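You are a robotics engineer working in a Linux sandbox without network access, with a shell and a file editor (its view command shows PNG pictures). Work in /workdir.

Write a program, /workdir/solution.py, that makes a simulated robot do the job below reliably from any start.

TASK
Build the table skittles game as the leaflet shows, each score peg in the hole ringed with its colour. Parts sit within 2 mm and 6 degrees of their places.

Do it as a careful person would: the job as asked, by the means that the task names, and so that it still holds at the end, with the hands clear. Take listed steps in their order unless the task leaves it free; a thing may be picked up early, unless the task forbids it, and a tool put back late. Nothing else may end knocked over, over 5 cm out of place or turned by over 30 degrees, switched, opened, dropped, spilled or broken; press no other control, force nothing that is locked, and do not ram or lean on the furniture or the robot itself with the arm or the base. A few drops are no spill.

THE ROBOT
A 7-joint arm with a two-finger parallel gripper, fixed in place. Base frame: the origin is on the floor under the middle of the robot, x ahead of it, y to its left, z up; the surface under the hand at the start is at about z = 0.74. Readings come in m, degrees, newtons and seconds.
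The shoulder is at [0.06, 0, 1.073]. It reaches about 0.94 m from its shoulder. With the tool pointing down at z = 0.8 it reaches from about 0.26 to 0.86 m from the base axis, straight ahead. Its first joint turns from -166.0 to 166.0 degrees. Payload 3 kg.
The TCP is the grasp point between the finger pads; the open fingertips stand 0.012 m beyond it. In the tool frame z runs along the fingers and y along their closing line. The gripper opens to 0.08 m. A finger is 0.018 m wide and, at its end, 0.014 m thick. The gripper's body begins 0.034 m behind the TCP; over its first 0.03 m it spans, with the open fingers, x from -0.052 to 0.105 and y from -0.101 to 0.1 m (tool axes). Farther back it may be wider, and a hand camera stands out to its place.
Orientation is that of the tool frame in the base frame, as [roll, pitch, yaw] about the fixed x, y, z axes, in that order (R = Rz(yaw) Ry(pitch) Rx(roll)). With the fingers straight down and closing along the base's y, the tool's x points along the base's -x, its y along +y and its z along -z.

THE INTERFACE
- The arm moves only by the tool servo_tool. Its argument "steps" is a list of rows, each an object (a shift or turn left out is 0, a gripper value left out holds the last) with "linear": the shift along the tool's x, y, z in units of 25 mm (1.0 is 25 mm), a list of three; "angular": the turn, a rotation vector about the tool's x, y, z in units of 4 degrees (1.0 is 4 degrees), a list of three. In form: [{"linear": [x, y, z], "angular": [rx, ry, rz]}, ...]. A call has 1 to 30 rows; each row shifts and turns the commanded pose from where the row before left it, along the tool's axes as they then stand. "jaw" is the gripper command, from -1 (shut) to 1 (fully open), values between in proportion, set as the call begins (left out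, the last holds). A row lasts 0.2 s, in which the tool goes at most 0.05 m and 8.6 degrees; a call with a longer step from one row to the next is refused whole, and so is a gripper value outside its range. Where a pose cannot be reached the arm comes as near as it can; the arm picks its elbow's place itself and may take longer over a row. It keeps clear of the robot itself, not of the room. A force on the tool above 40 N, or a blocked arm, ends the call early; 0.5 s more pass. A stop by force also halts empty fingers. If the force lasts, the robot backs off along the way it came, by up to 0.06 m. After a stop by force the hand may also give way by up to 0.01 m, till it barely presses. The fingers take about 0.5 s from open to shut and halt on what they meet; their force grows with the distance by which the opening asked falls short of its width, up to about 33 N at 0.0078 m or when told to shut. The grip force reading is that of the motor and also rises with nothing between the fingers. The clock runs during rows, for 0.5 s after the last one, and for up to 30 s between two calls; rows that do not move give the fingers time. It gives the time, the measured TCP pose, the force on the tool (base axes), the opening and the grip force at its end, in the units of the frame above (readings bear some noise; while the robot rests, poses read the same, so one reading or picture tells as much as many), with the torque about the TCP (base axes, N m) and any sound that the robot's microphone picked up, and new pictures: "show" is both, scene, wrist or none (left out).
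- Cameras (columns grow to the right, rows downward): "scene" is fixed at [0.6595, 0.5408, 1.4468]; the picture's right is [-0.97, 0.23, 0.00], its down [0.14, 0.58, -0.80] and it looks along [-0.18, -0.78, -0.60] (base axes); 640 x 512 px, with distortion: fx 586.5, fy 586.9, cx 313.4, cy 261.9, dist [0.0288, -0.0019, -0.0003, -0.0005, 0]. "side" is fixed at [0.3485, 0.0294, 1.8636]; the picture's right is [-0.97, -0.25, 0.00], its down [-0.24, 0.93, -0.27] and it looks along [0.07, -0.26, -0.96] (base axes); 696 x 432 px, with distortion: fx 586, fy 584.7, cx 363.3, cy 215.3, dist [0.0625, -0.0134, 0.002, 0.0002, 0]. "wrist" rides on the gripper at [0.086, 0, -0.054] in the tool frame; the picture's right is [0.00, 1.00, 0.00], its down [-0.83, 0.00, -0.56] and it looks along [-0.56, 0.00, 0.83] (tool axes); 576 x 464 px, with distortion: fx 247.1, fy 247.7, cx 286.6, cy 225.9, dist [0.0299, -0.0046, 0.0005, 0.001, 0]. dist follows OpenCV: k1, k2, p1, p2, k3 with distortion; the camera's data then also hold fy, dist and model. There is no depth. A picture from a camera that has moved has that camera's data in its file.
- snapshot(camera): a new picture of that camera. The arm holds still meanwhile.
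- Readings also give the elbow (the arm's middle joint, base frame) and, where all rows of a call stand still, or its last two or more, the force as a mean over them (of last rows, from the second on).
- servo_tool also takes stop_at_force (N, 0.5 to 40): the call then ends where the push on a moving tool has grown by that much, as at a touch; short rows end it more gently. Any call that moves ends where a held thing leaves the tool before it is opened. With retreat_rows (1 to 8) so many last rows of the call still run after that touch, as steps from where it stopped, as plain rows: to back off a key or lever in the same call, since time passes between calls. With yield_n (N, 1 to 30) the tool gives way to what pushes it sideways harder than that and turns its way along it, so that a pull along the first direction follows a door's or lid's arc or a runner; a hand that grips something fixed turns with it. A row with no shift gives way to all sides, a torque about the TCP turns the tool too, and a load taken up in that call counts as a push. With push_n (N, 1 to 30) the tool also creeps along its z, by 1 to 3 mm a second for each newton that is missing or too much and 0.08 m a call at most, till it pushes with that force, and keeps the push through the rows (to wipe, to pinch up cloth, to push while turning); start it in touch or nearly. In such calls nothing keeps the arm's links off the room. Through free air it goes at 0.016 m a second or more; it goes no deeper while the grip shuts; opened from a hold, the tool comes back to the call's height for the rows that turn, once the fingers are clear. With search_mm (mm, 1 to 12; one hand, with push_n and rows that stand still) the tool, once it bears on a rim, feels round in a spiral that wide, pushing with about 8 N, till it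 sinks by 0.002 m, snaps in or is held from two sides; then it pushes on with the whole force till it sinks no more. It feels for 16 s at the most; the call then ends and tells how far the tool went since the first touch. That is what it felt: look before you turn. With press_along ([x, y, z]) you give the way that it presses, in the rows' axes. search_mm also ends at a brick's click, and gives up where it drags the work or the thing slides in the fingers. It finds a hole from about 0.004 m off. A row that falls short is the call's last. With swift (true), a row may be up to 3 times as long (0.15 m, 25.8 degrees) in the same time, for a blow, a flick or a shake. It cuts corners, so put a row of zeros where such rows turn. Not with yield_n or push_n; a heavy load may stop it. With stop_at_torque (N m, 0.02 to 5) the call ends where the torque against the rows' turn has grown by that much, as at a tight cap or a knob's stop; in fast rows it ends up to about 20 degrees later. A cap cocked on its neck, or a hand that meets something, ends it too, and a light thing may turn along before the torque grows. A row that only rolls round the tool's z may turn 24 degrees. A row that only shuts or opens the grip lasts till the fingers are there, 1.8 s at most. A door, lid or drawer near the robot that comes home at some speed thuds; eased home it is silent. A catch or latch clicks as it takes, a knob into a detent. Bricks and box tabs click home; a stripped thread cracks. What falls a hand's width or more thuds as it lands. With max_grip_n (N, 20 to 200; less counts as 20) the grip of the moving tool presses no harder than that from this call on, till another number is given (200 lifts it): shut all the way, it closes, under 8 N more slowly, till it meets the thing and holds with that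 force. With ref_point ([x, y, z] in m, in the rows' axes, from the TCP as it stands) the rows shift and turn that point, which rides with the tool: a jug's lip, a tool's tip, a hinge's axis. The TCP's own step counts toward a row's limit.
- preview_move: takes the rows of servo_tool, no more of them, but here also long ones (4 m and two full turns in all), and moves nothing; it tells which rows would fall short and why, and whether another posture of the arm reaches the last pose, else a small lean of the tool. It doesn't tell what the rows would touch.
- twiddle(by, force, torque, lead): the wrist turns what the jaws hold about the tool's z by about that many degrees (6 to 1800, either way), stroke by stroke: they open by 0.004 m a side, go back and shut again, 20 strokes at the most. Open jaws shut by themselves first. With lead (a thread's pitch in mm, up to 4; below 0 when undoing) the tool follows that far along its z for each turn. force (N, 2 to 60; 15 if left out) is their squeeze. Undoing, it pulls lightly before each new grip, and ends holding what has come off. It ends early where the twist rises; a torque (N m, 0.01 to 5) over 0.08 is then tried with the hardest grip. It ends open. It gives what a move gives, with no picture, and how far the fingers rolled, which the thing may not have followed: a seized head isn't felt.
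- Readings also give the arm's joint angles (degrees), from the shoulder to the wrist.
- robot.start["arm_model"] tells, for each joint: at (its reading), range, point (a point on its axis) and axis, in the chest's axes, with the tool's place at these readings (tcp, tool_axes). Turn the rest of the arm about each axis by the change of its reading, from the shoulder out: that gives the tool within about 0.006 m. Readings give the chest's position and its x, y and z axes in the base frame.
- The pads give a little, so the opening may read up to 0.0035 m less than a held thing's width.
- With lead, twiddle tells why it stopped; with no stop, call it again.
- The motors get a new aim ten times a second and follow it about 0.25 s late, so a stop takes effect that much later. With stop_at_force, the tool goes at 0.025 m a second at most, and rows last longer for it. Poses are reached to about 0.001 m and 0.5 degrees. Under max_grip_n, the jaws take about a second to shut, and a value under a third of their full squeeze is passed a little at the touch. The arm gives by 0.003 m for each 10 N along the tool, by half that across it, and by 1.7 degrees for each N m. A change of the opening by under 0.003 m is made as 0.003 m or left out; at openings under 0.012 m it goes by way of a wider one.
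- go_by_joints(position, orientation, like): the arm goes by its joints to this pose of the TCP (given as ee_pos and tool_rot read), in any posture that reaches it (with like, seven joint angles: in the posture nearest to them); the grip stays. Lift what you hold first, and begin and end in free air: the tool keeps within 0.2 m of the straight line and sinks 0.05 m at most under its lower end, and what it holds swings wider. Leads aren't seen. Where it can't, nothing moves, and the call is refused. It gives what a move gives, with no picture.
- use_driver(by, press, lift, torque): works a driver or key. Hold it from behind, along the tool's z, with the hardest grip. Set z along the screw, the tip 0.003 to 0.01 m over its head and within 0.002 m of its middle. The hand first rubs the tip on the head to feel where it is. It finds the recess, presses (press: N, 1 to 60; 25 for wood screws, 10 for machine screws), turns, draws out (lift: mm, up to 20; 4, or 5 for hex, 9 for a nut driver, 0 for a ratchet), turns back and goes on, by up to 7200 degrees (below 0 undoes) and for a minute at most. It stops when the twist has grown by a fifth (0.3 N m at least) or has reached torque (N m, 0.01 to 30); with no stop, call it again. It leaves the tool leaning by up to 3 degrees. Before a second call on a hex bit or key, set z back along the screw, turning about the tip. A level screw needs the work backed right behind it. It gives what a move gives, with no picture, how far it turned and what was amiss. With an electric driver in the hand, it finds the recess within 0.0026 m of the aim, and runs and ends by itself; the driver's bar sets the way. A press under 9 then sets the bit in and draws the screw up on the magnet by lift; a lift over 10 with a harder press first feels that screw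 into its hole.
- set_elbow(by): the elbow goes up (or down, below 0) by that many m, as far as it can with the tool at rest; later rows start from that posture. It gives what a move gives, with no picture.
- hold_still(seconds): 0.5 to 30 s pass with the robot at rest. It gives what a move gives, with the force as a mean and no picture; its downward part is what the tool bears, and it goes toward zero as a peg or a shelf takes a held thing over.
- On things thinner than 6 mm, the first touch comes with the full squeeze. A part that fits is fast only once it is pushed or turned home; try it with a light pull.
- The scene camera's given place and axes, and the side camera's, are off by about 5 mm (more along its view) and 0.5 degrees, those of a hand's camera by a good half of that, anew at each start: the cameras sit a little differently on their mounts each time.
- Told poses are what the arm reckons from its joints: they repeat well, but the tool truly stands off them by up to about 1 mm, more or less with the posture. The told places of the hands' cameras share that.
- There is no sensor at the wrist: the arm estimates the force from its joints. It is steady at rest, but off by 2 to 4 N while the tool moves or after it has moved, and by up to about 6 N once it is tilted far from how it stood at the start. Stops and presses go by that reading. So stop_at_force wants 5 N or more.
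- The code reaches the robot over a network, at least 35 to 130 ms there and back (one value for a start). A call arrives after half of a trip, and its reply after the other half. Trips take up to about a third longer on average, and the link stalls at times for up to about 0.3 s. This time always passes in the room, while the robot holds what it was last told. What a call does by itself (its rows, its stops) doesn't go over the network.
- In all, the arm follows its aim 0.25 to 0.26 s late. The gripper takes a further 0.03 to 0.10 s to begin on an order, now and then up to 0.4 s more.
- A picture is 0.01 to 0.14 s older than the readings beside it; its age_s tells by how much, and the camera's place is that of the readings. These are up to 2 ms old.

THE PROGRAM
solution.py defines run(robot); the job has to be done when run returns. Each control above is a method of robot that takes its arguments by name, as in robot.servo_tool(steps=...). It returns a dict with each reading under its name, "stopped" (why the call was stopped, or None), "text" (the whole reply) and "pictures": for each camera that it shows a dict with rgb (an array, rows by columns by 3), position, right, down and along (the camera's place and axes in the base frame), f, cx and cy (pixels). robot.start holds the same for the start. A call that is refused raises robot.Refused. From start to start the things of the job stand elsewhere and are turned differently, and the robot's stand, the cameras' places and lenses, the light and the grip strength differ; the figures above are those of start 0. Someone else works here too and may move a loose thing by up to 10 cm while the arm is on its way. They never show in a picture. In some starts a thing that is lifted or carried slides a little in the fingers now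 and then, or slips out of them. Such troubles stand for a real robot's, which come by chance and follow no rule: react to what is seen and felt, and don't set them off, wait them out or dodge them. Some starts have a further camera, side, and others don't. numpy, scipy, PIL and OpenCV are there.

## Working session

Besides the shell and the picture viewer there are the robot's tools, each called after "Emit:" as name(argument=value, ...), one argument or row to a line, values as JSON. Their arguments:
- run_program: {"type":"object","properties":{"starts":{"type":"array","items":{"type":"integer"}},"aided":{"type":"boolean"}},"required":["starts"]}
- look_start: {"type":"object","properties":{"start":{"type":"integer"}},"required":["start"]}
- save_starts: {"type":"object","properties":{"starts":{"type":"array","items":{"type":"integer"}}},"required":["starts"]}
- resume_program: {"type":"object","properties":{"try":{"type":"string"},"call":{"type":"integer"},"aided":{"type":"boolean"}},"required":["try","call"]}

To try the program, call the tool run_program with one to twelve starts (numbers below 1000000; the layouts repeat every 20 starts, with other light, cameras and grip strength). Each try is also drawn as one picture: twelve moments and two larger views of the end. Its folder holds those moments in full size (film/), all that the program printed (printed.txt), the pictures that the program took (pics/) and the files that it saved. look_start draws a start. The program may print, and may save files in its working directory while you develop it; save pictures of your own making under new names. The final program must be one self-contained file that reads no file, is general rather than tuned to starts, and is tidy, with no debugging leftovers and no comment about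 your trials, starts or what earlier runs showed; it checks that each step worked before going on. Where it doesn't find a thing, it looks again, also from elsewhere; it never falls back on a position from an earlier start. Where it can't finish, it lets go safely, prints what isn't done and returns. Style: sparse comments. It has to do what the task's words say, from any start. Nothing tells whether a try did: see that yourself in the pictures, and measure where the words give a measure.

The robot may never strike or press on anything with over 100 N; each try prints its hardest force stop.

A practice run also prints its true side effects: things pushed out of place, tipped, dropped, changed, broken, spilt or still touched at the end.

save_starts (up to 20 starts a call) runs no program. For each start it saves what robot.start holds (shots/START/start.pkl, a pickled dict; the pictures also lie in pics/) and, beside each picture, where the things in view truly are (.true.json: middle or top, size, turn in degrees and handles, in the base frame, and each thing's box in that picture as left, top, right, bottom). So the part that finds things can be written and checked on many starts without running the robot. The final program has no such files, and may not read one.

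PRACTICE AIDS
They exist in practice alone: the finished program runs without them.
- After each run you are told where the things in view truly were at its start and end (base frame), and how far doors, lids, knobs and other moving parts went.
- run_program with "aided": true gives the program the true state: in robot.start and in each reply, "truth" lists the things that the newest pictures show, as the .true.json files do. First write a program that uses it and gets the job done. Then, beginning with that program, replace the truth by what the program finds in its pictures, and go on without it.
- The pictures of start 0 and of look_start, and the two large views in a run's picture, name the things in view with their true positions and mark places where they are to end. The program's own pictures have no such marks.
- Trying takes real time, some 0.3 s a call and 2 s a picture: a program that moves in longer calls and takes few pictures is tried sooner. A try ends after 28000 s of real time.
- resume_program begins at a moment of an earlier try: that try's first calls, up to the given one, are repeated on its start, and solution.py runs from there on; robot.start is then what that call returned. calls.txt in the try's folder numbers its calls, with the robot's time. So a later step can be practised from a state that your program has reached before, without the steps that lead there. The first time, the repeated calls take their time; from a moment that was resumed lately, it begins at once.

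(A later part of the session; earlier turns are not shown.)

```bash
cd /workdir; cat dev/src/f_plan.py
```

```text
# ---------------------------------------------------------------- planning

# A grip is the tool's pose in the part's frame. A stance is where the tool takes or leaves a part.
Grip = namedtuple("Grip", "pose width pitch cost")
Stance = namedtuple("Stance", "cost part_pose tool opening")
Move = namedtuple("Move", "cost part grip start targets seat")


def hand_gap(points, opening):
    """How far points, given in the tool frame, are from the hand."""
    boxes = hand_boxes(opening)
    x, y, z = abs(points[:, 0]), abs(points[:, 1]), points[:, 2]
    groups = ((x < 21) & (y < opening / 2 + 37) & (z > -44) & (z < 22), boxes[:6]), \
             ((x < 118) & (y < 112) & (z < -24), boxes[6:])
    return min(box_distance(points[near, None], b[:, 0], b[:, 1]).min(initial=10) for near, b in groups)


def hand_points(opening):
    return np.vstack([box_edges(low, high, 30) for low, high in hand_boxes(opening)])


def hand_corners(opening):
    return np.vstack([corners(*box) for box in hand_boxes(opening)])


def is_aloft(points):
    return (points[..., 2] - over(points, *MAT) * MAT_TOP).min(-1) > 0.6


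def with_shadow(points):
    """The points and what lies below them, which a hand coming straight down cannot reach."""
    points = np.vstack([points] + [points[k::2] - Z * d for k, d in enumerate((9, 20))])
    return points[points[:, 2] > 0]


def list_grips(name):
    """The ways to hold a kind of part. At pitch 0 the hand is straight above it as it stands."""
    shape = KINDS[name].shape
    pitches = (0, 12, 25, 35, 45, 55, 65, 78, 90, 112, 124, 135)
    # Each way gives a point, the closing line, the width, the approach at pitch 0, the side to
    # which the hand tips, how far the pads may sit toward that side, and a cost.
    if name.endswith("rail"):
        along = [(0, 0), (25, 1.5), (shape.high[0] - 35, 2), (shape.high[0] - 16, 2.5)]
        ways = [((x, 0, z), Y, 8, -Z, X, [0], cost + abs(z - 21) / 7) for x, cost in along for z in (21, 15)]
        ways += [((x, y, 14), Z, 28, -Y, X, [0], cost + y / 2) for x, cost in along for y in (8.7, 10.5, 11.8, 13)]
    elif name == "post":
        ways = [((0, 0, z), np.cross(side, Z), 22, -Z, side, (0, 3, 5.5), abs(z - 36) / 8)
                for z in (36, 44, 26, 12) for side in (X, Y, -X, -Y)]
    else:
        head = 0.905 * shape.height - 1.9
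        places = {TOP: [(45, 10, 0), (50, 10, 1.5), (41, 10, 1.5), (20.6, 34, 5)],
                  PEG: [(46, 12, 0), (52.5, 12, 1), (32, 12, 3)]}
        places = places.get(shape, [(head, 15, 0), (0.33 * shape.height, 20, 4)])
        ways = [((0, 0, z), X, width, -Z, Y, (0, 3, 5.5, 8, 9.5), cost) for z, width, cost in places]
    grips = []
    for (point, closing, width, down, side, offsets, cost), pitch in itertools.product(ways, pitches):
        approach = down * np.cos(np.radians(pitch)) - side * np.sin(np.radians(pitch))
        for offset, sign in itertools.product(offsets if pitch > 30 else [0], (1, -1)):
            G = frame_of(point + side * offset, approach, closing * sign)
            known = any(np.allclose(G, grip.pose) for grip in grips if grip.pitch == 0)
            if not known and hand_gap(apply(inv(G), shape.skin), width + 6) > 2.4:
                grips.append(Grip(G, width, pitch, cost + offset / 3))
    # A short part that lies along a wall can still be taken end to end.
    if not name.endswith("rail"):
        grips += [Grip(spin(Z, turn) @ frame_of((rise, 0, shape.height / 2), -X, Z * sign), shape.height, 180, 12)
                  for turn in range(0, 1 if shape.round else 360, 15) for rise in (4, 8) for sign in (1, -1)]
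    return grips


GRIPS = {name: list_grips(name) for name in KINDS}


def next_rests(part):
    """Ways to set a part down, with their costs: nearer to standing, or else as it lies now."""
    if part.name.endswith("rail"):
        on_end, flat, on_edge = [spin(Y, 90)], [spin(X, 90)], [np.eye(4)]
        return [[(10, on_edge)], [(10, on_end), (22, flat)], [(22, on_edge)]][abs(part.pose[2, :3]).argmax()]
    lying = [spin(X, part.rests[1]) @ spin(Z, t) for t in ((0,) if part.shape.round else (0, 90, 180, 270))]
    if part.shape in (PEG, TOP):
        return [(22, lying)]
    return [(10 if part.tilt > 30 else 22, [np.eye(4)]), (10 if part.tilt > 130 else 28, lying)]


class Bench:
    """What stands where."""

    def __init__(self):
        self.board, self.leaflet, self.seats, self.parts = np.eye(4), None, [], []
        self.tried = []  # the tool poses at which the hand has gone for a part

    def leaflet_box(self):
        if self.leaflet is None:
            return shift(-50, 150) @ LEAFLET_LEAN, np.array([-300, 0, 0]), np.array([300, 150, 305])
        return self.leaflet, np.subtract(LEAFLET[0], 8), np.add(LEAFLET[1], 8)

    def fixtures(self):
        return [(np.eye(4), *box) for box in (HOLDER, *RACK, *SIDE_BOARDS, CLOTH)] + [
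            (self.board, BOARD.low, BOARD.high), self.leaflet_box()]

    def loose(self):
        return [part for part in self.parts if part.seat is None]

    def missing(self):
        """How many parts of each kind have no known place."""
        return Counter({name: kind.count for name, kind in KINDS.items()}) - Counter(p.name for p in self.parts)

    def seat_pose(self, seat):
        return self.board @ self.seats[seat].pose

    def move_board(self, T):
        self.board = T
        for part in self.parts:
            if part.seat is not None:
                part.pose = self.seat_pose(part.seat)

    def strays(self):
        """The loose parts that lie on the board, the uppermost first."""
        return sorted((p for p in self.loose() if over(apply(inv(self.board), p.skin), BOARD.low, BOARD.high).any()),
                      key=lambda p: -p.middle[2])

    def standing_near(self, part, gap=35):
        """The seated skittles, pegs and top near this part."""
        return [p for p in self.parts if p.seat is not None and p.shape.round and p is not part and p.gap(part) < gap]

    def air_is_clear(self, poses, held=None, hold=None):
        """Whether the hand, with what it holds, passes over all parts and by the leaflet."""
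        points = hand_points(80)
        if held:
            points = np.vstack([points, apply(hold, held.shape.skin[::5])])
        points = np.vstack([apply(T, points) for T in poses])
        top = max([75] + [p.skin[:, 2].max() for p in self.parts if p is not held])
        T, low, high = self.leaflet_box()
        return points[:, 2].min() > top + 14 and box_distance(apply(inv(T), points), low, high).min() > 8


class Planner:
    """Finds how to move one part with the others where they are. The hand comes and goes straight down and up."""

    def __init__(self, arm, bench, part):
        self.arm, self.bench, self.part = arm, bench, part
        self.boxes = [(inv(T), low, high) for T, low, high in bench.fixtures()]
        others = [p for p in bench.parts if p is not part]
        self.things = np.vstack([with_shadow(p.skin) for p in others] + [
            apply(T, box_edges(low, high, 4)) for T, low, high in bench.fixtures()])
        self.points = np.vstack([self.things, box_edges(MAT[0], np.subtract(MAT[1], Z * 1.5), 4)])
        self.nearby = self.points[norm(self.points - part.middle, axis=1) < np.ptp(part.shape.skin, axis=0).max()]
        self.tree = cKDTree(self.things)
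        self.loose = [(p.middle[2], with_shadow(p.skin)) for p in others if p.seat is None]

    def is_covered(self, T, level=0):
        """Whether another loose part, its middle above level, lies in or over the part at this pose."""
        return any(z > level and self.part.shape.depth(apply(inv(T), points)).max() > 1.5 for z, points in self.loose)

    def reach_costs(self, tools, width):
        """How awkward each tool pose is for the arm; infinite if out of reach or in the table."""
        costs = np.full(len(tools), np.inf)
        lean = np.degrees(np.arccos(np.clip(-tools[:, 2, 2], -1, 1)))
        keep = np.flatnonzero((lean < 62) & (abs(tools[:, 2, 1]) < 0.37))
        points = hand_corners(width + 6) @ tools[keep, :3, :3].transpose(0, 2, 1) + tools[keep, None, :3, 3]
        keep = keep[is_aloft(points)]
        if not len(keep):
            return costs
        raised, chain = tools[keep], self.arm.chain
        raised[:, 2, 3] = np.maximum(raised[:, 2, 3] + 50, 160)
        q, reached = self.arm.solve(np.vstack([tools[keep], raised]))
        strain = (ramp(np.maximum(chain.low - q, q - chain.high), -15, 0) ** 2).sum(1) * 1.5
        strain += 3 * ramp(abs(q[:, 4]), 60, 110) + 2 * ramp(-q[:, 5], -25, -5)
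        strain = np.where(reached, strain, np.inf).reshape(2, -1).sum(0)
        _, _, axes, joints = chain.forward(q[:len(keep)])
        forearm = np.stack([joints[:, 5] + (joints[:, 3] - joints[:, 5]) * along + axes[:, 5] * aside
                            for along in (0, 0.25) for aside in (-70, 0, 70)], 1)
        forearm = apply(inv(self.arm.frame), forearm)
        room = np.minimum(self.tree.query(forearm, distance_upper_bound=100)[0], forearm[..., 2] - MAT_TOP)
        room = np.minimum(room, box_distance(apply(self.boxes[-1][0], forearm), *self.boxes[-1][1:])).min(1)
        costs[keep] = np.where(room > 62, strain + 4 * ramp(-room, -90, -62) + 1.5 * (lean[keep] / 30) ** 2, np.inf)
        return costs

    def stance(self, cost, part_pose, tool, width):
        """The stance with the opening that leaves the fingers most room, or None if there is too little."""
        points = apply(inv(tool), self.points[(abs(self.points[:, :2] - tool[:2, 3]) < 230).all(1)])
        if (box_distance(points, (-9, -width / 2, -34), (9, width / 2, 11)) < 0).any():
            return None
        points = np.vstack([points, apply(inv(tool), with_shadow(apply(part_pose, self.part.shape.skin)))])
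        best = 1.5, None
        for margin in (7, 4.5, 3):
            opening = width + 2 * margin
            hand = apply(tool, hand_corners(opening))
            if margin > best[0] and opening <= 80 and is_aloft(hand):
                gaps = [box_distance(apply(T, hand), low, high).min() for T, low, high in self.boxes]
                gaps[-2] += 1
                best = max(best, (min(hand_gap(points, opening), margin, *gaps), opening), key=lambda b: b[0])
        gap, opening = best
        return opening and Stance(cost + 12 / (gap - 0.8) - 1.9, part_pose, tool, opening)

    def stances(self, options, bound):
        """Yields the stances for (cost, part pose, tool pose, width) options while they may be under bound()."""
        costs, _, tools, widths = zip(*options)
        costs = self.reach_costs(np.array(tools), min(widths)) + costs
        for k in np.argsort(costs):
            if costs[k] >= bound():
                return
            stance = self.stance(costs[k], *options[k][1:])
            if stance and stance.cost < bound():
                yield k, stance

    def leave(self, hold, width, targets):
        """The best stance for leaving the part, held so, at one of the (cost, pose) targets."""
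        options = [(cost, T @ S, T @ S @ inv(hold), width) for cost, T in targets for S in self.part.shape.symmetries]
        best = Stance(np.inf, None, None, None)
        for _, best in self.stances(options, lambda: best.cost):
            pass
        return best

    def skews(self, tool, width):
        """Tool poses near this one from which the closing fingers swing the part square, with costs and widths."""
        for yaw in (-45, -30, -15, 0, 15, 30, 45):
            turn = about(tool[:3, 3], spin(Z, yaw))
            if not yaw or not (self.part.shape.depth(apply(inv(turn @ self.part.pose), self.nearby)) > 1).any():
                for roll in range(-27, 28, 9):
                    skewed = turn @ about(tool[:3, 3], spin(unit(np.cross(tool[:3, 1], Z)), roll)) @ tool
                    off = np.radians(np.hypot(yaw, roll))
                    yield off * 15, skewed, width / np.cos(off) + 20 * np.tan(off)

    def transfer(self, targets, pitch, askew=False):
        """The cheapest move of the part to one of the targets with a grip up to this pitch, or None."""
        part, best, ends = self.part, Move(np.inf, None, None, None, None, None), {}
        targets = [(cost, T) for cost, T in targets if not self.is_covered(T)]
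        if not targets or self.is_covered(part.pose, part.middle[2]):
            return None
        before = [T for T in self.bench.tried if part.shape.depth(apply(inv(part.pose), T[:3, 3])) > -10]
        ways, options = [], []
        for (n, grip), S in itertools.product(enumerate(GRIPS[part.name]), part.shape.symmetries):
            square = part.pose @ S @ grip.pose
            if grip.pitch > pitch or square[2, 2] > -0.45 or abs(square[2, 1]) > (0.75 if askew else 0.22):
                continue
            for cost, tool, width in self.skews(square, grip.width) if askew else [(0, square, grip.width)]:
                tried = sum(norm(tool[:3, :3] - T[:3, :3]) < 0.6 for T in before)
                ways.append(n)
                options.append((grip.cost + cost + 6 * tried, part.pose @ S, tool, width))
        if not options:
            return None
        least = min(cost for cost, _ in targets)
        for k, start in self.stances(options, lambda: best.cost - least - 1):
            n = ways[k]
            grip = GRIPS[part.name][n]
            if n not in ends:
                ends[n] = self.leave(inv(grip.pose), grip.width, targets)
            if start.cost + ends[n].cost < best.cost:
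                best = Move(start.cost + ends[n].cost, part, grip, start, targets, None)
                self.end = ends[n]  # DEV
        return best if best.part else None

    def drag(self):
        """A move that slides the part toward more room under the tips of the shut fingers, or None."""
        part, skin = self.part, self.part.skin
        boxes = [box for box in self.boxes + [(np.eye(4), *MAT)] if box[2][2] > skin[:, 2].min() + 2]
        others = [(inv(p.pose), p.shape) for p in self.bench.parts if p is not part]

        def room(way):
            return min([40] + [box_distance(apply(T, skin + way), low, high).min() for T, low, high in boxes] +
                       [-shape.depth(apply(T, skin + way)).max() for T, shape in others])

        def cost(way):
            far = norm((part.middle + way - self.arm.shoulder)[:2])
            return norm(way) / 8 + abs(far - 540) / 20 - room(way) + np.random.uniform(0, 8)

        top = skin[norm(skin - part.middle - Z * 40, axis=1).argmin()]
        top = np.r_[top[:2], skin[norm((skin - top)[:, :2], axis=1) < 12, 2].max()]
        tips = corners((-9.2, -14.3, 11.5), (9.2, 14.3, 11.5))
        along = heading(max(part.pose[:2, :3].T * np.ptp(part.shape.skin, axis=0)[:, None], key=norm))
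        tools = [hand_pose(top, along + yaw, bearing(self.arm.outward(top) - 90) * lean)
                 for lean in (0, 20, 35) for yaw in (0, 90, 180, 270)]
        tools = np.array(tools) @ shift(z=-11.5)
        tools[:, 2, 3] += [top[2] - apply(T, tips)[:, 2].min() for T in tools]
        for way in sorted((bearing(t) * s for t in range(0, 360, 20) for s in (25, 45, 70)), key=cost):
            steps = [way * share for share in (0, 0.25, 0.5, 0.75, 1)]
            if not over(skin + way, *WORKPLACE).all() or min(map(room, steps)) < min(room(0), 2) - 1.5:
                continue
            costs = self.reach_costs(tools, -6) + self.reach_costs(pose(way) @ tools, -6)
            for k in np.argsort(costs)[:np.isfinite(costs).sum()]:
                stances = [self.stance(0, pose(d) @ part.pose, pose(d + Z * 3) @ tools[k], -6) for d in steps]
                if all(stances):
                    return Move(0, part, None, stances[0], [(0, pose(way) @ part.pose)], None)
        return None

    def regrip_cost(self, T):
        """How hard it is to take the part up again from the pose T and bring it nearer to standing."""
        tilt = Part(self.part.name, T).tilt
        low, high = (0, 0) if tilt < 10 else (0, 25) if tilt < 60 else (35, 45)
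        options = [(grip.cost, T @ S, T @ S @ grip.pose, grip.width) for grip in GRIPS[self.part.name]
                   if low <= grip.pitch <= high for S in self.part.shape.symmetries[::1 + self.part.shape.round]]
        return next(self.stances(options, lambda: 25), (0, Stance(25, None, None, None)))[1].cost

    def bare_spot(self):
        """A nearby place on the mat with nothing around it."""
        x, y = np.meshgrid(np.arange(-350, 351, 20), np.arange(-135, 76, 15))
        places = np.c_[x.ravel(), y.ravel(), np.full(x.size, MAT_TOP)]
        places = places[~over(apply(inv(self.bench.board), places), BOARD.low, BOARD.high)]
        room = np.minimum(self.tree.query(places)[0], 60)
        return places[np.argmax(room - norm(places - self.arm.tool[:3, 3], axis=1) / 25)]

    def free_places(self, turns):
        """Roomy places within easy reach to set the part down turned so, as (cost, pose)."""
        shape, low = self.part.shape, np.array([-600, -260])
        free = np.ones((600, 300), np.uint8)
        cells = ((self.things[self.things[:, 2] < 130, :2] - low) / 2).astype(int)
        free[tuple(np.clip(cells, 0, (599, 299)).T)] = 0
        room = ndimage.distance_transform_edt(free) * 2
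        x, y = np.meshgrid(np.arange(-460, 461, 20), np.arange(-170, 131, 15))
        places = np.c_[x.ravel(), y.ravel(), np.zeros(x.size)]
        places = places[~over(apply(inv(self.bench.board), places), BOARD.low, BOARD.high)]
        effort = abs(norm((places - self.arm.shoulder)[:, :2], axis=1) - 540) / 60
        effort += norm(places - self.part.middle, axis=1) / 250 + 5 * ramp(-places[:, 1], 90, 170)
        targets = []
        for turn in turns:
            plain = shape.round and turn[2, 2] > 0.99
            for yaw in range(0, 1 if plain else 180 if self.part.name.endswith("rail") else 360, 30):
                T = resting(shape, 0, 0, 0, spin(Z, yaw) @ turn)
                skin = apply(T, shape.skin[::7])
                cells = ((places[:, None, :2] + skin[:, :2] - low) / 2).astype(int)
                gap = room[tuple(np.clip(cells, 0, (599, 299)).transpose(2, 0, 1))].min(1)
                footing = places[:, None] + (skin + unit(skin * [1, 1, 0]) * 8)
                on_mat = over(footing, *MAT)
                costs = effort + 150 / np.maximum(gap - 8, 1) + 1.5 * ~on_mat[:, 0]
                costs[(gap < 14) | (on_mat.any(1) != on_mat.all(1)) | (footing[..., 1].min(1) < -205)] = np.inf
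                for _ in range(12 if plain else 5 // len(turns) + 1):
                    k = costs.argmin()
                    if costs[k] < 30:
                        target = pose(places[k] + Z * MAT_TOP * on_mat[k, 0]) @ T
                        targets.append((costs[k] + self.regrip_cost(target), target))
                    costs[norm(places - places[k], axis=1) < 70] = np.inf
        return targets


def best_move(arm, bench, parts, seat=None):
    """The cheapest move of one of these parts, to the seat if it fits there or else to a free place."""
    ways = []
    for part in parts:
        planner = Planner(arm, bench, part)
        ways += [(extra + 30 * askew, planner, turns, None, 180, askew) for extra, turns in next_rests(part)
                 for askew in range(1 if bench.standing_near(part) else 2)]
        if seat and part.name == seat.name and part.seat is None:
            steep = 8 if part.shape in (PEG, TOP) else 25
            ways += [(extra, planner, None, seat, pitch, False) for extra, pitch in ((0, 0), (4, 25), (steep, 90))]
        if part.shape is PEG and part.tilt > 30:
            # A peg cannot stand on the mat, but it can in the top's hole while it is taken anew.
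            ways.append((10, planner, None, Seat(part.name, shift(*TOP_HOLE, 17), 10), 90, False))
    best, least = None, np.inf
    for extra, planner, turns, goal, pitch, askew in sorted(ways, key=lambda way: way[0]):
        if extra >= least:
            break
        targets = [(0, bench.board @ goal.pose)] if goal else planner.free_places(turns)
        move = planner.transfer(targets, pitch, askew)
        if move and extra + move.cost < least:
            best, least = move._replace(seat=goal), extra + move.cost
            best_move.end = planner.end  # DEV
    return best


def blockers(arm, bench, stray):
    """The seated parts that have to go before a part which has fallen among them can be taken."""
    standing, cleared = bench.standing_near(stray, np.inf), copy(bench)
    cleared.parts = [p for p in bench.parts if p not in standing]
    move = best_move(arm, cleared, [stray]) if standing else None
    return [p for p in standing if move and hand_gap(apply(inv(move.start.tool), with_shadow(p.skin)),
                                                     move.start.opening) < 3] or bench.standing_near(stray)
```

```bash
cd /workdir; sed -n 1,250p dev/src/g_job.py
```

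```text
# ---------------------------------------------------------------- looking

TABLE_HEIGHT = 740
WHOLE_BENCH = (-520, -225), (560, 240)


class Lookout:
    """Keeps the picture of the bench true."""

    def __init__(self, robot):
        self.robot, self.arm, self.bench = robot, Arm(robot), Bench()
        self.held = self.hold = None  # the part in the hand and its pose in the tool frame
        self.span = self.slant = 0  # its width between the pads; how far the hand has leant with it
        self.surveys = 0
        self.arm.job = self  # DEV

    def clear(self, poses):
        return self.bench.air_is_clear(poses, self.held, self.hold)

    def look(self, sights):
        """Takes a picture for each (target, yaw, tilt, distance) from the nearest pose in reach."""
        arm, views = self.arm, []
        for target, yaw, tilt, distance in sights:
            target = np.array(target, float)
            off = wrap(arm.outward(target) - yaw)
            ways = sorted(itertools.product((0, 0.3, 0.6, 1), (0, 10, 20, 30, -10, -25), (0, 30, 70)),
                          key=lambda w: abs(w[0] * off) * 0.3 + abs(w[1]) + w[2] / 3)
            poses = [arm.sight(target, yaw + a * off, tilt + b, distance + c) for a, b, c in ways]
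            for T, reached in zip(poses, arm.solve(poses)[1]):
                if reached and norm(T[:2, 3] - arm.shoulder[:2]) > 300 and self.clear([T]):
                    arm.travel(T, self.clear, None if self.held else 80, look=True)
                    views.append(arm.view())
                    break
        return views

    def spot_from_above(self, distance, enough):
        """The board's pose in a picture of where it is thought to be, or None."""
        middle = apply(self.bench.board, BOARD.middle)
        for view in self.look([(middle, 90, 20, distance)]):
            T, score = spot_board(view, middle, distance / 2, BOARD_TOP, distance / 170)
            print("   spot", twist(T)[[0, 1, 5]], score)  # DEV
            if score > enough:
                return T
        return None

    def find_board(self):
        """Sets the bench frame by the board, as the fixed cameras or else the hand's camera first see it."""
        arm = self.arm
        found = [spot_board(View(picture, told_camera(picture)), X * 300, 750, TABLE_HEIGHT + BOARD_TOP, 4)
                 for name, picture in self.robot.start["pictures"].items() if name != "wrist"]
        guesses = [(T, True) for T, score in sorted(found, key=lambda f: -f[1]) if score > 0.8]
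        guesses += [(spin(Z, turn) @ shift(520, 0, TABLE_HEIGHT) @ spin(Z, -90), False)
                    for turn in (0, 35, 70, -35, -70)]
        for arm.frame, seen in guesses:
            T = self.spot_from_above(280 if seen else 480, 0.75)
            if T is None:
                continue
            if seen and norm(T[:2, 3]) > 30:
                self.bench.board = T
            else:
                arm.frame = arm.frame @ T
            return
        raise Trouble("the board was not found")

    def find_board_again(self):
        T = self.spot_from_above(320, 0.75)
        T = self.spot_from_above(420, 0.45) if T is None else T
        if T is None:
            raise Trouble("the board was not found again")
        self.bench.move_board(T)

    def correct(self, views, frame, mount=np.eye(4)):
        self.arm.frame, self.arm.mount = self.arm.frame @ frame, self.arm.mount @ mount
        return [view.corrected(frame, mount) for view in views]

    def calibrate(self, views, spread, reaches):
        """Corrects the bench frame and the camera's mount so that all views agree on the board."""
        board, sigma = self.bench.board, np.array([5, 5, 5, 0.1, 0.1, 2, 3, 3, 6, 0.5, 0.5, 0.5]) * spread
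        x, met, count = fit(BOARD, views, lambda x, v: inv(v.camera @ motion(x[6:])) @ board @ motion(x[:6]),
                            sigma, reaches)
        print("   cal", x, met[count > 100].min(initial=1))  # DEV
        if met @ count < 250 or (met[count > 100] < 0.4).any():
            raise Trouble("the pictures do not agree on where the board is")
        return self.correct(views, board @ motion(x[:6]) @ inv(board), motion(x[6:]))

    def survey(self):
        """Pictures of the whole bench, each time from somewhat other places."""
        aside = (0, 1, -1)[self.surveys % 3]
        self.surveys += 1
        row = np.array([-430, -310, -170, 0, 170, 290, 400, 490]) + 30 * aside
        return self.look([((x, -90, 20), 90 + 35 * aside, 20, 300) for x in row] +
                         [((x, 90, 20), 90 + 35 * aside, 25, 280) for x in row[::-1]])

    def measure_bench(self):
        """Looks at the board from close by and then at the whole bench; returns those pictures."""
        bench = self.bench
        middle = apply(bench.board, BOARD.middle)
        sights = (0, 12, 210), (-75, 25, 190), (-30, 45, 190), (20, 28, 160), (75, 40, 200), (125, 22, 210)
        close = self.look([(middle, 90 + yaw, tilt, distance) for yaw, tilt, distance in sights])
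        close = self.calibrate(close, 1, (8, 5, 3, 1.5, 1.5))
        bench.seats = list_seats(read_rings(close, bench.board))
        views = self.calibrate(close + self.survey(), 0.4, (3, 2, 1.5, 1.5))[len(close):]
        mat = spot_mat(views)
        bench.board = inv(mat) @ bench.board
        print("   mat", twist(mat), twist(bench.board))  # DEV
        return self.correct(views, mat)

    def get_bearings(self):
        """Finds the board, the leaflet and the parts."""
        arm, bench = self.arm, self.bench
        self.find_board()
        for _ in range(5):
            try:
                views = self.measure_bench()
                break
            except (Trouble, self.robot.Refused) as trouble:
                print(f"Trouble: {trouble}.")
                self.find_board_again()
        else:
            raise Trouble("the bench could not be measured")
        arm.lighting = read_lighting(views, bench.board)
        for view in views:
            view.lighting = arm.lighting
        bench.leaflet = spot_leaflet(views)
        self.update(views, *WHOLE_BENCH)

    def update(self, views, low, high):
        """Checks the loose parts that the views show between low and high, and seeks the missing ones."""
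        bench = self.bench
        for part in bench.loose():
            if not over(part.middle, low, high) or len(part.covers(views, bench.parts)) < 2:
                continue
            found = Part(part.name, part.pose)
            found.converge(views, [p for p in bench.parts if p is not part], bench.board)
            found.settle()
            if found.quality < 0.3:
                print("   gone", part.name, part.middle, found.quality)  # DEV
                bench.parts.remove(part)
            elif part.apart(found.pose) > 3:
                print("   shifted", part.name, part.middle, found.middle, part.apart(found.pose), found.quality)  # DEV
                bench.parts[bench.parts.index(part)] = found
                found.refine(found.best_views(views, 7), bench.parts)
        if bench.missing():
            n = len(bench.parts)  # DEV
            bench.parts += detect(views, bench.missing(), low, high, bench, bench.parts)
            print("   found", [(p.name, p.middle.round(), round(p.tilt), round(p.quality, 2)) for p in bench.parts[n:] if n or p.tilt > 2 or p.quality < 0.45], dict(bench.missing()))  # DEV

    def inspect(self, part):
        """Looks at a loose part from three sides, to know exactly how it lies or where it has gone."""
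        bench, middle = self.bench, part.middle
        views = self.look([(middle, self.arm.outward(middle) + yaw, 38, 190) for yaw in (-65, 55, 175)])
        before = part.pose  # DEV
        part.converge(views, bench.parts, bench.board)
        if part.quality < 0.3:
            print("   lost", part.name, middle, part.quality)  # DEV
            bench.parts.remove(part)
        else:
            part.refine(views, bench.parts)
            print("   inspect %s %s t%.1f q%.2f moved %.1f sure %.2f" % (part.name, part.middle.round(), part.tilt, part.quality, part.apart(before), getattr(part, "sure", 0)))  # DEV
        self.update(views, middle[:2] - 140, middle[:2] + 140)
        for other in bench.parts:
            other.inspected |= norm(other.middle - middle) < 25

    def track_board(self, views, looseness=1):
        """Follows the board, which lies loose. Returns False if its marks are not where they should show."""
        bench, shapes = self.bench, [(p.shape, p.pose) for p in self.bench.parts]

        def moved(x):
            return bench.board @ shift(*x[:2]) @ spin(Z, x[2])

        x, met, count = fit(BOARD, views, lambda x, v: v.inverse @ moved(x), np.array([1, 1, 0.4]) * looseness,
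                            (3 * looseness, 3, 2, 1.5), [v.clear_of(v.eye - Z * 2000, shapes) for v in views])
        seen = met @ count > max(0.5 * count.sum(), 10)
        NOTE.append("b(%.1f %.1f %.1f|%.2f %d)" % (*x, met @ count / max(count.sum(), 1), count.sum()))  # DEV
        if seen:
            bench.move_board(moved(x))
        return seen or count.sum() < 20

    def audit(self):
        """Looks at the game from all sides; parts that are not in their seats count as loose again."""
        bench = self.bench
        middle = apply(bench.board, BOARD.middle)
        views = self.look([(middle, self.arm.outward(middle) + yaw, 32, 240) for yaw in (-70, 10, 90, 175)])
        if not self.track_board(views, 3):
            before = bench.board
            self.find_board_again()
            if not self.track_board(views, 3):
                bench.move_board(before)
                raise Trouble("the board's marks were not seen")
        for part in bench.parts:
            if part.seat is not None and not part.is_there(views, bench.parts):
                print(f"The {part.name} is out of its place.")
                part.seat, part.inspected = None, False
        self.update(views, middle[:2] - 200, middle[:2] + 200)
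        print("   audit", *NOTE)  # DEV
        NOTE.clear()  # DEV


# ---------------------------------------------------------------- the job

class Job(Lookout):
    def aim_at(self, move):
        """Checks from above that the part and its neighbours are as thought; returns the tool's goal."""
        arm, bench, part = self.arm, self.bench, move.part
        arm.travel(move.start.tool, self.clear, 80, look=True, above=45)
        view, found = arm.view(), Part(part.name, part.pose)
        quality = found.refit([view], (2, 2, 0, 0, 0, 2), (4, 3, 2, 1.5), [p for p in bench.parts if p is not part])
        NOTE.append("aim(%.1f q%.2f)" % (part.apart(found.pose), quality))  # DEV
        doubted = [p for p in bench.loose() if norm(p.middle - part.middle) < 200
                   and max(p.covers([view], bench.parts), default=1) < 0.17]
        if quality < 0.15 or part.apart(found.pose) > 3:
            doubted.insert(0, part)
        for other in doubted:
            if other.doubts < 2:
                other.doubts += 1
                print("   doubt", other.name, other.middle, other.covers([view], bench.parts), *NOTE)  # DEV
                self.inspect(other)
                return None
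        return found.pose @ inv(part.pose) @ move.start.tool if part not in doubted else move.start.tool

    def take(self, move, tool):
        arm, part = self.arm, move.part
        self.bench.tried.append(tool)
        arm.follow([shift(z=arm.goal[2, 3] - tool[2, 3]) @ tool], move.start.opening, rest=2)
        if not arm.move(shift(z=8) @ tool, 5, stop_at_force=10):
            arm.move(tool, 2, stop_at_force=10)
        NOTE.append("t%s" % twist(inv(tool) @ arm.tool)[:3].round(1))  # DEV
        if not arm.near(tool):
            raise Trouble(f"the way to the {part.name} was blocked")
        arm.follow([], 0, rest=3)
        NOTE.append("w%.1f" % arm.width)  # DEV
        if not -3.5 < arm.width - move.grip.width < 1.5:
            self.let_go(move.start.opening)
            raise Trouble(f"the fingers did not close squarely on the {part.name}")
        miss = twist(inv(arm.tool) @ tool) * [1, 0, 1, 0, 1, 0]
        self.held, self.hold, part.seat = part, motion(miss) @ inv(move.grip.pose), None
        self.span, self.slant = move.grip.width, abs(tool[2, 0])

    def let_go(self, opening):
        """Opens the fingers and rises clear of what they held."""
        arm = self.arm
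        arm.follow([], opening, rest=2)
        self.held = None
        arm.move(shift(z=55) @ arm.goal, 15, look=True)

    @property
    def is_holding(self):
        return self.held is not None and self.arm.width > self.span - 4
```

```bash
cd /workdir; sed -n 251,500p dev/src/g_job.py; cat dev/src/z_run.py
```

```text
    def fit_held(self, start, sigma, reaches):
        """The held part with its pose in the tool frame, as fitted to the picture from the hold start."""
        arm, part = self.arm, Part(self.held.name, self.arm.tool @ start)
        part.refit([arm.view()], sigma, reaches, axes=arm.tool)
        part.pose, part.quality = inv(arm.tool) @ part.pose, (part.quality + part.met) / 2
        return part

    def find_held(self, margin):
        """The hold, and the part as it is likelier held if the picture speaks by this margin for a slide."""
        if not self.is_holding:
            raise Trouble(f"the {self.held.name} slipped from the fingers")
        known = self.fit_held(self.hold, (0.6, 0.3, 0.5, 0, 0.7, 0), (3, 2, 1.5))
        # Between the pads it can slide downward and turn.
        self.slant = max(self.slant, abs(self.arm.tool[2, 0]))
        sigma = (0.7 + 5 * self.slant, 0.3, 6, 0, 8, 0)
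        starts = [spin(Y, turn) for turn in (0, 10, -10, 22, -22)]
        starts += [shift(depth * self.slant * side, 0, depth) for depth in (6, 12, 17)
                   for side in ((0, 1, -1) if self.slant > 0.3 else (0,))]
        slid = max((self.fit_held(start @ self.hold, sigma, (14, 9, 5, 3, 2, 1.5))
                    for start in starts[:1 if known.quality > 0.7 else None]), key=lambda p: p.quality)
        has_slid = slid.quality > known.quality + margin or known.quality < 0.35
        NOTE.append("%s(%.1f %.1f %.1f q%.2f/%.2f)" % ("SLID" if has_slid else "h", *twist((slid if has_slid else known).pose @ inv(self.hold))[[0, 2, 4]], known.quality, slid.quality))  # DEV
        return known.pose, slid if has_slid else None

    def measure_hold(self):
        """Looks at the held part against the plain mat, where it shows best."""
        spot = Planner(self.arm, self.bench, self.held).bare_spot()
        self.look([(spot, self.arm.outward(spot), 34, 240)])
        NOTE.append("MAT")  # DEV
        slid = self.find_held(0.08)[1]
        if slid:
            before, self.hold = self.hold, slid.pose
            # A peg or the top cannot stand on the mat, so it is kept if it is plain how it hangs.
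            if slid.apart(before) > 6 and (slid.shape not in (PEG, TOP) or slid.quality < 0.6):
                raise Trouble(f"the {slid.name} slid in the fingers and has to be taken anew")

    def carry(self, targets, above):
        """Brings the held part to this height above the best of the targets; returns the stance and hold there."""
        arm, checked = self.arm, []
        while True:
            end = Planner(arm, self.bench, self.held).leave(self.hold, self.span, targets)
            if end.tool is None:
                raise Trouble(f"there is no room to leave the {self.held.name} as it is held")
            arm.travel(end.tool, self.clear, look=True, above=above)
            hold, slid = self.find_held(0.15)
            if not slid or len(checked) == 2 or any(slid.apart(T) < 5 for T in checked):
                return end, hold
            checked.append(slid.pose)
            self.measure_hold()

    def lower(self, home, hold, depth):
        """Lines the held part up just over its seat and lowers it till it bears. Returns what is left to go."""
        arm, foot = self.arm, apply(hold, self.held.shape.hulls[0])
        brink = shift(z=depth + 2) @ home
        # The arm comes to rest anywhere within half a millimetre of its aim, so it comes till it stands well.
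        for n in range(8):
            aside = pose(bearing(137 * n) + Z * 3.5) @ about(home[:3, 3], spin(Z, 1.2 * (-1) ** n))
            stopped = arm.follow([aside @ brink, brink], stop_at_force=8)
            miss = norm((apply(arm.tool, foot) - apply(home, foot))[:, :2], axis=1).max()
            NOTE.append("%.1f" % miss)  # DEV
            if stopped or miss < 0.3 + 0.04 * n:
                break
        arm.move(shift(z=-7) @ home, 2, rest=0, stop_at_force=8)
        NOTE.append("end%s F%.0f" % ((arm.tool[:3, 3] - home[:3, 3]).round(1), arm.force[2]))  # DEV
        if arm.tool[2, 3] > home[2, 3] + 1.5 and depth > 5 and self.is_holding:
            arm.follow([], rest=3, search_mm=2, **arm.pressing(12))
            NOTE.append("SEARCH%s" % (arm.tool[:3, 3] - home[:3, 3]).round(1))  # DEV
        return arm.tool[2, 3] - home[2, 3]

    def insert(self, seat, nudge):
        """Puts the held part into the seat, aiming off by nudge along the pads. Returns whether it went in."""
        arm, bench, part = self.arm, self.bench, self.held
        end, hold = self.carry([(0, bench.board @ seat.pose)], seat.depth + 20)
        place = inv(bench.board) @ end.part_pose
        if not self.track_board([arm.view()]) and not self.track_board([arm.view()], 4):
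            raise Trouble("the board is not where it was")
        entry = shift(z=seat.depth + 7) @ bench.board @ place @ inv(hold)
        path = [shift(z=arm.goal[2, 3] - entry[2, 3]) @ entry]
        if arm.follow(path + arm.line(path[0], entry, 5), look=True, stop_at_force=10):
            raise Trouble(f"something is in the way of the {seat.name}")
        self.track_board([arm.view()])
        left = self.lower(bench.board @ place @ inv(hold) @ shift(nudge), hold, seat.depth)
        if not -6.5 < left < min(seat.depth / 2, 4) or not self.is_holding:
            return False
        arm.follow([arm.tool], rest=0)
        part.pose, part.seat = bench.board @ place, next((k for k, s in enumerate(bench.seats) if s is seat), None)
        self.let_go(end.opening)
        if not self.track_board([arm.view()]) and not self.track_board([arm.view()], 4) \
                or not part.is_there([arm.view()], bench.parts):
            self.audit()
        return True

    def set_down(self, targets):
        """Leaves the held part at one of these free places, to be taken anew."""
        arm, part = self.arm, self.held
        end, hold = self.carry(targets + [(cost + 5, shift(z=2.5) @ T) for cost, T in targets], 20)
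        home = end.part_pose @ inv(hold)
        if not arm.move(shift(z=6) @ home, 5, stop_at_force=8):
            arm.move(shift(z=-7) @ home, 1.5, rest=0, stop_at_force=6)
        NOTE.append("down%.1f F%.0f" % (arm.tool[2, 3] - home[2, 3], arm.force[2]))  # DEV
        if arm.tool[2, 3] > home[2, 3] + 20 or not self.is_holding:
            raise Trouble(f"the {part.name} could not be set down")
        arm.follow([arm.tool], rest=0)
        part.pose = shift(z=home[2, 3] - arm.tool[2, 3]) @ arm.tool @ hold
        part.inspected, part.quality, part.doubts = False, 0, 0
        part.settle()
        self.let_go(end.opening)

    def drag(self, move, tool):
        """Presses lightly on a part that cannot be gripped where it lies, and slides it clear."""
        arm, part = self.arm, move.part
        way = move.targets[0][1] @ inv(part.pose)
        arm.follow([shift(z=arm.goal[2, 3] - tool[2, 3]) @ tool], 0, rest=3)
        if not arm.move(shift(z=5) @ tool, 5, stop_at_force=10):
            arm.move(shift(z=-12) @ tool, 1.5, rest=0, stop_at_force=6)
        NOTE.append("DRAG%s touch%.1f F%s" % (way[:2, 3].round(), arm.tool[2, 3] - tool[2, 3] + 3, arm.force.round()))  # DEV
        if arm.tool[2, 3] < tool[2, 3] + 4:
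            arm.follow([arm.goal] * 4 + arm.line(arm.goal, way @ arm.goal, 3), **arm.pressing(6))
            NOTE.append("F%s" % arm.force.round())  # DEV
            part.pose = way @ part.pose
        arm.move(shift(z=55) @ arm.goal, 15)
        self.inspect(part)

    def choose(self, seat):
        """The next move toward filling the seat, or None if a closer look had to come first.

        Strays on the board go first. Where a part cannot be taken, what bars it is moved, or it is dragged clear.
        """
        arm, bench = self.arm, self.bench
        strays, mine = bench.strays(), [p for p in bench.loose() if p.name == seat.name]

        def groups(parts):
            yield parts
            if parts is strays:
                yield from (blockers(arm, bench, part) for part in parts)
            yield [p for p in bench.loose() if p not in parts and any(p.gap(other) < 45 for other in parts)]

        for wanted in (strays, mine):
            for parts in groups(wanted):
                move = best_move(arm, bench, parts, seat)
                unsure = [p for p in ([move.part] if move else parts) if not p.inspected and (not move or p.is_tricky)]
                if unsure:
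                    return self.inspect(unsure[0])
                if move:
                    return move
            for part in wanted:
                move = None if bench.standing_near(part) else Planner(arm, bench, part).drag()
                if move:
                    return move
        raise Trouble(f"no {seat.name} can be taken")

    def step(self, seat):
        """Looks at what needs looking at, then moves one part."""
        for _ in range(8):
            move = self.choose(self.bench.seats[seat])
            tool = self.aim_at(move) if move else None
            if tool is not None:
                break
        else:
            raise Trouble("the parts could not be made out")
        if move.grip is None:
            return self.drag(move, tool)
        NOTE.insert(0, "%d %.0fs %s %s p%d L%d" % (seat, self.arm.reply["time"], move.part.name, move.part.middle.round(), move.grip.pitch, norm(lean_and_yaw(tool)[0])))  # DEV
        self.take(move, tool)
        if move.seat is None:
            return self.set_down(move.targets)
        for nudge in (0, 0, 0.8, -0.8):
            if self.insert(move.seat, nudge):
                return
            self.measure_hold()
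        raise Trouble(f"the {move.part.name} would not go in")

    def free_hand(self):
        """Sets down what the hand still holds, or notes that it is lost."""
        arm, part = self.arm, self.held
        for _ in range(3):
            if not self.is_holding:
                break
            planner = Planner(arm, self.bench, part)
            as_held = pose((0, 0, 0), (arm.tool @ self.hold)[:3, :3])
            targets = [(cost + extra, T) for extra, turns in next_rests(Part(part.name, as_held)) + [(60, [as_held])]
                       for cost, T in planner.free_places(turns)]
            try:
                self.set_down(targets)
            except Trouble as trouble:
                print(f"Trouble: {trouble}.")
        if self.held:
            self.bench.parts.remove(part)
            if self.is_holding:
                arm.move(shift(z=MAT_TOP + 12 - arm.goal[2, 3]) @ arm.goal, 3, stop_at_force=6)
            self.let_go(min(arm.width + 10, 80))

    def open_seats(self):
        return [k for k in range(len(self.bench.seats)) if all(p.seat != k for p in self.bench.parts)]

    def build(self):
        """Fills the seats in order until an audit finds them all filled or no try is left."""
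        bench, tries, audited, sought, troubles = self.bench, Counter(), False, 0, 0
        while troubles < 30:
            seats = [k for k in self.open_seats() if tries[k] < 12]
            if any(bench.seats[k].name == "post" for k in self.open_seats()):
                seats = [k for k in seats if not bench.seats[k].name.endswith("rail")]
            if self.arm.reply["time"] > 4200: return  # DEV
            if not seats and audited:
                return
            try:
                sought = sought + 1 if bench.missing() else 0
                if 0 < sought <= 3:
                    self.update(self.survey(), *WHOLE_BENCH)
                elif not audited and (not seats or audited is None):
                    audited = True
                    self.audit()
                else:
                    tries[seats[0]] += 0.4 if bench.strays() else 1
                    audited = False
                    self.step(seats[0])
            except (Trouble, self.robot.Refused) as trouble:
                print(f"Trouble: {trouble}.")
                self.free_hand()
                audited, troubles = None, troubles + 1
                for part in bench.loose():
                    part.inspected = False
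            finally:  # DEV
                print(*NOTE)  # DEV
                NOTE.clear()  # DEV
                dump_state(self)  # DEV


def run(robot):
    job = Job(robot)
    try:
        job.get_bearings()
        job.build()
    except (Trouble, robot.Refused) as trouble:
        print(f"Stopped: {trouble}.")
    left = [job.bench.seats[k].name for k in job.open_seats()]
    print("Not in place: " + ", ".join(left) if left else "The game is built." if job.bench.seats else "Nothing is built.")
    print("-" * 1100, "time", job.arm.reply["time"], left)  # DEV
```

```bash
cd /workdir; ls runs/033_start59 runs/033_start59/film; ls runs | tail -30; ls runs/*.png | tail; cat dev/lib.py; cat dev/t_pic.py; grep -n "audit" runs/033_start5[789]/printed.txt | cut -c1-700
```

```text
runs/033_start59:
calls.txt
film
film.png
log.pkl
pics
printed.txt
solution.py

runs/033_start59/film:
00_0s.png
01_52s.png
02_107s.png
03_169s.png
04_242s.png
05_387s.png
06_533s.png
07_771s.png
08_902s.png
09_1116s.png
10_1309s.png
11_1599s.png
026_start29
027_start29
028_start29
029_start31
029_start33
029_start40
029_start41
029_start42
029_start43
029_start44
029_start45
029_start47
029_start48
029_start49
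029_start50
030_start45
031_start45
032_start45
033_start40
033_start43
033_start45
033_start51
033_start52
033_start53
033_start54
033_start55
033_start56
033_start57
033_start58
033_start59
import glob,pickle,json,sys,time
for f in sorted(glob.glob('/workdir/dev/src/[a-y]_*.py')): exec(compile(open(f).read(),f,'exec'))
np.set_printoptions(suppress=True,precision=2,linewidth=180)
def load_survey(n):
    d=pickle.load(open(f'/workdir/surv/{n}.pkl','rb'))
    d['views']=[View(*v) for v in d['views']]
    L=read_lighting(d['views'],np.eye(4))
    for v in d['views']: v.lighting=L
    return d
def save(name,img):
    img=np.asarray(img)
    if img.dtype!=np.uint8: img=(np.clip(img,0,1)*255).astype(np.uint8)
    cv2.imwrite(f'/workdir/v/{name}.png',img[...,::-1] if img.ndim==3 else img)
def sheet(imgs,cols):
    imgs=list(imgs)
    while len(imgs)%cols: imgs.append(np.zeros_like(imgs[0]))
    return np.vstack([np.hstack(imgs[i:i+cols]) for i in range(0,len(imgs),cols)])
KIND={'corner post':'post','long rail':'long rail','short rail':'short rail','small skittle':'skittle','king skittle':'king'}
def truth(n,frame):
    out=[]
    for f in sorted(glob.glob(f'/workdir/shots/{n%20}/pics/*.true.json')):
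        for t in json.load(open(f))['things']:
            if t['name'] not in KIND: continue
            c=apply(inv(frame),np.array(t['centre'])*1000)
            if any(norm(c-o['c'])<2 for o in out): continue
            out.append(dict(kind=KIND[t['name']],c=c,yaw=t['yaw']-heading(frame[:3,0]),tilt=t['tilt']))
    return out
def crop(v,items,centre,half=60,zoom=5,mark=True):
    c=v.pixels(np.array(centre,float));M=np.array([[zoom,0,(half-c[0])*zoom],[0,zoom,(half-c[1])*zoom]],float)
    im=cv2.warpAffine((v.rgb*255).astype(np.uint8),M,(2*half*zoom,)*2,flags=cv2.INTER_CUBIC)
    if mark:
      for S,T in items:
        p,a,r=S.outline(apply(inv(T),v.eye))
        for u,k in zip(v.pixels(apply(T,p))@M[:,:2].T+M[:,2],r):
            if abs(u).max()<5000: cv2.circle(im,(int(u[0]*8),int(u[1]*8)),10,(0,255,0) if k else (0,255,255),-1,cv2.LINE_AA,3)
    return im
def recal(d):
    vs=d['views']
    x,met,count=fit(BOARD,vs,lambda x,v:inv(v.camera@motion(x[6:]))@motion(x[:6]),[1,1,.5,.05,.05,1,1,1,1,.3,.3,.5],(3,2,1.5,1.5))
    B,M=motion(x[:6]),motion(x[6:]);d['frame']=d['frame']@B;d['mount']=d['mount']@M
    d['views']=[v.corrected(B,M) for v in vs]
    return d
class RunLog:
    def __init__(s,run):
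        s.dir=glob.glob(f'/workdir/runs/{run}*' if '_' not in run else f'/workdir/runs/{run}')[0];d=pickle.load(open(s.dir+'/log.pkl','rb'));s.log,s.states,s.start=d['log'],d['states'],d['start']
        s.files=sorted(glob.glob(s.dir+'/pics/*_wrist.png'),key=lambda f:int(f.split('/')[-1].split('_')[0]))
        s.bycall={e['call']:e for e in s.log}
    def view(s,e):
        e=s.bycall[e] if isinstance(e,int) else e
        import os
        ix=s.dir+'/index.pkl';rd=lambda f:np.ascontiguousarray(cv2.imread(f)[...,::-1])
        if not hasattr(s,'index'):
            if not os.path.exists(ix): pickle.dump({zlib.crc32(rd(f).tobytes()):f for f in s.files},open(ix,'wb'))
            s.index=pickle.load(open(ix,'rb'))
        rgb=rd(s.index[e['key']])
        tool=inv(e['frame'])@e['reached'];return View(dict(e['meta'],rgb=rgb),tool@e['mount'],tool,e['width'],e['lighting'])
    def bench(s,e):
        e=s.bycall[e] if isinstance(e,int) else e
        b=Bench();b.board,b.leaflet=e['board'],e['leaflet'];b.seats=[Seat(*x) for x in s.states[0]['seats']]
        for n,T,k in e['parts']: p=Part(n,T);p.seat=k;b.parts.append(p)
        return b
    def arm(s):
        a=Arm.__new__(Arm);a.chain=Chain(s.start);a.frame=s.states[-1]['frame'];a.mount=s.states[-1]['mount'];return a
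exec(open('/workdir/dev/lib.py').read())
# args: run:call,call,...   held part drawn at its hold
ims=[]
for a in sys.argv[1:]:
    r,calls=a.split(':');R=RunLog(r)
    for c in map(int,calls.split(',')):
        e=R.bycall[c];v=R.view(e);T=v.tool@e['hold'];S=KINDS[e['parts'][e['held']][0]].shape
        big=e['parts'][e['held']][0].endswith('rail')
        im=crop(v,[(S,T)],apply(T,S.middle),*( (180,1) if big else (60,3)));cv2.putText(im,r[-2:]+':'+str(c),(3,15),0,.5,(255,255,0));ims.append(im)
save('a',sheet(ims,4))
runs/033_start57/printed.txt:40:   audit b(0.1 0.2 -0.0|1.00 296) lo(0.8 q0.69 m0.85) lo(1.3 q0.71 m0.90) sh(0.4 q0.66 m0.79) sh(0.9 q0.66 m0.90) po(1.0 q0.56 m0.80) po(0.9 q0.55 m0.72) po(0.8 q0.64 m0.79) po(0.8 q0.62 m0.78) ki(0.7 q0.84 m0.97) sk(0.6 q0.64 m0.84) sk(0.6 q0.57 m0.85) sk(0.2 q0.55 m0.81) sk(0.4 q0.57 m0.81) sk(0.7 q0.51 m0.79) sk(0.8 q0.66 m0.87) sk(0.9 q0.65 m0.88) sk(0.5 q0.65 m0.86) bl(2.7 q0.46 m0.72) re(0.4 q0.47 m0.78) to(0.4 q0.64 m0.76)
runs/033_start58/printed.txt:14:   audit b(0.1 0.0 -0.0|1.00 1352) po(0.4 q0.50 m0.76)
runs/033_start58/printed.txt:31:   audit b(-0.1 0.0 -0.1|0.99 1136) po(0.6 q0.50 m0.74) po(0.5 q0.49 m0.73) po(0.5 q0.49 m0.74)
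runs/033_start58/printed.txt:56:   audit b(-0.0 -0.0 0.1|1.00 294) lo(1.1 q0.68 m0.85) lo(3.2 q0.75 m0.90) sh(1.3 q0.64 m0.91) sh(1.0 q0.67 m0.81) po(1.7 q0.55 m0.78) po(0.7 q0.59 m0.73) po(0.5 q0.60 m0.79) ki(0.6 q0.86 m0.98) sk(0.7 q0.45 m0.85) sk(0.4 q0.61 m0.86) sk(0.5 q0.64 m0.87) sk(0.4 q0.58 m0.86) sk(0.7 q0.44 m0.81) sk(0.4 q0.42 m0.82) sk(0.5 q0.63 m0.88) sk(1.1 q0.45 m0.78) bl(0.7 q0.50 m0.74) re(0.7 q0.55 m0.81) to(0.7 q0.64 m0.79) po(0.5 q0.62 m0.75)
runs/033_start59/printed.txt:50:   audit b(0.1 0.1 -0.0|0.99 345) lo(0.6 q0.69 m0.85) lo(0.7 q0.72 m0.90) sh(1.7 q0.72 m0.93) sh(0.9 q0.66 m0.82) po(0.8 q0.62 m0.76) po(0.4 q0.67 m0.79) po(0.9 q0.59 m0.73) po(0.8 q0.58 m0.82) ki(0.6 q0.81 m0.94) sk(0.5 q0.60 m0.83) sk(0.5 q0.63 m0.80) sk(0.6 q0.57 m0.82) sk(4.8 q0.68 m0.89) sk(0.4 q0.65 m0.87) sk(0.5 q0.72 m0.94) sk(0.5 q0.66 m0.90) sk(0.7 q0.49 m0.82) bl(0.7 q0.45 m0.75) re(0.5 q0.48 m0.77)
runs/033_start59/printed.txt:56:   audit b(0.2 0.2 -0.0|0.99 296) lo(0.6 q0.69 m0.85) lo(0.8 q0.73 m0.91) sh(0.8 q0.69 m0.91) sh(0.7 q0.68 m0.81) po(0.6 q0.67 m0.81) po(0.5 q0.65 m0.78) po(0.8 q0.58 m0.71) po(0.6 q0.59 m0.85) ki(0.6 q0.85 m0.98) sk(0.7 q0.57 m0.82) sk(0.6 q0.61 m0.80) sk(0.6 q0.57 m0.84) sk(0.8 q0.70 m0.89) sk(0.5 q0.61 m0.87) sk(0.7 q0.66 m0.87) sk(0.6 q0.61 m0.83) sk(0.5 q0.45 m0.78) bl(1.2 q0.45 m0.75) re(0.4 q0.47 m0.79) to(0.6 q0.64 m0.75)ls: cannot access 'runs/*.png': No such file or directory
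```

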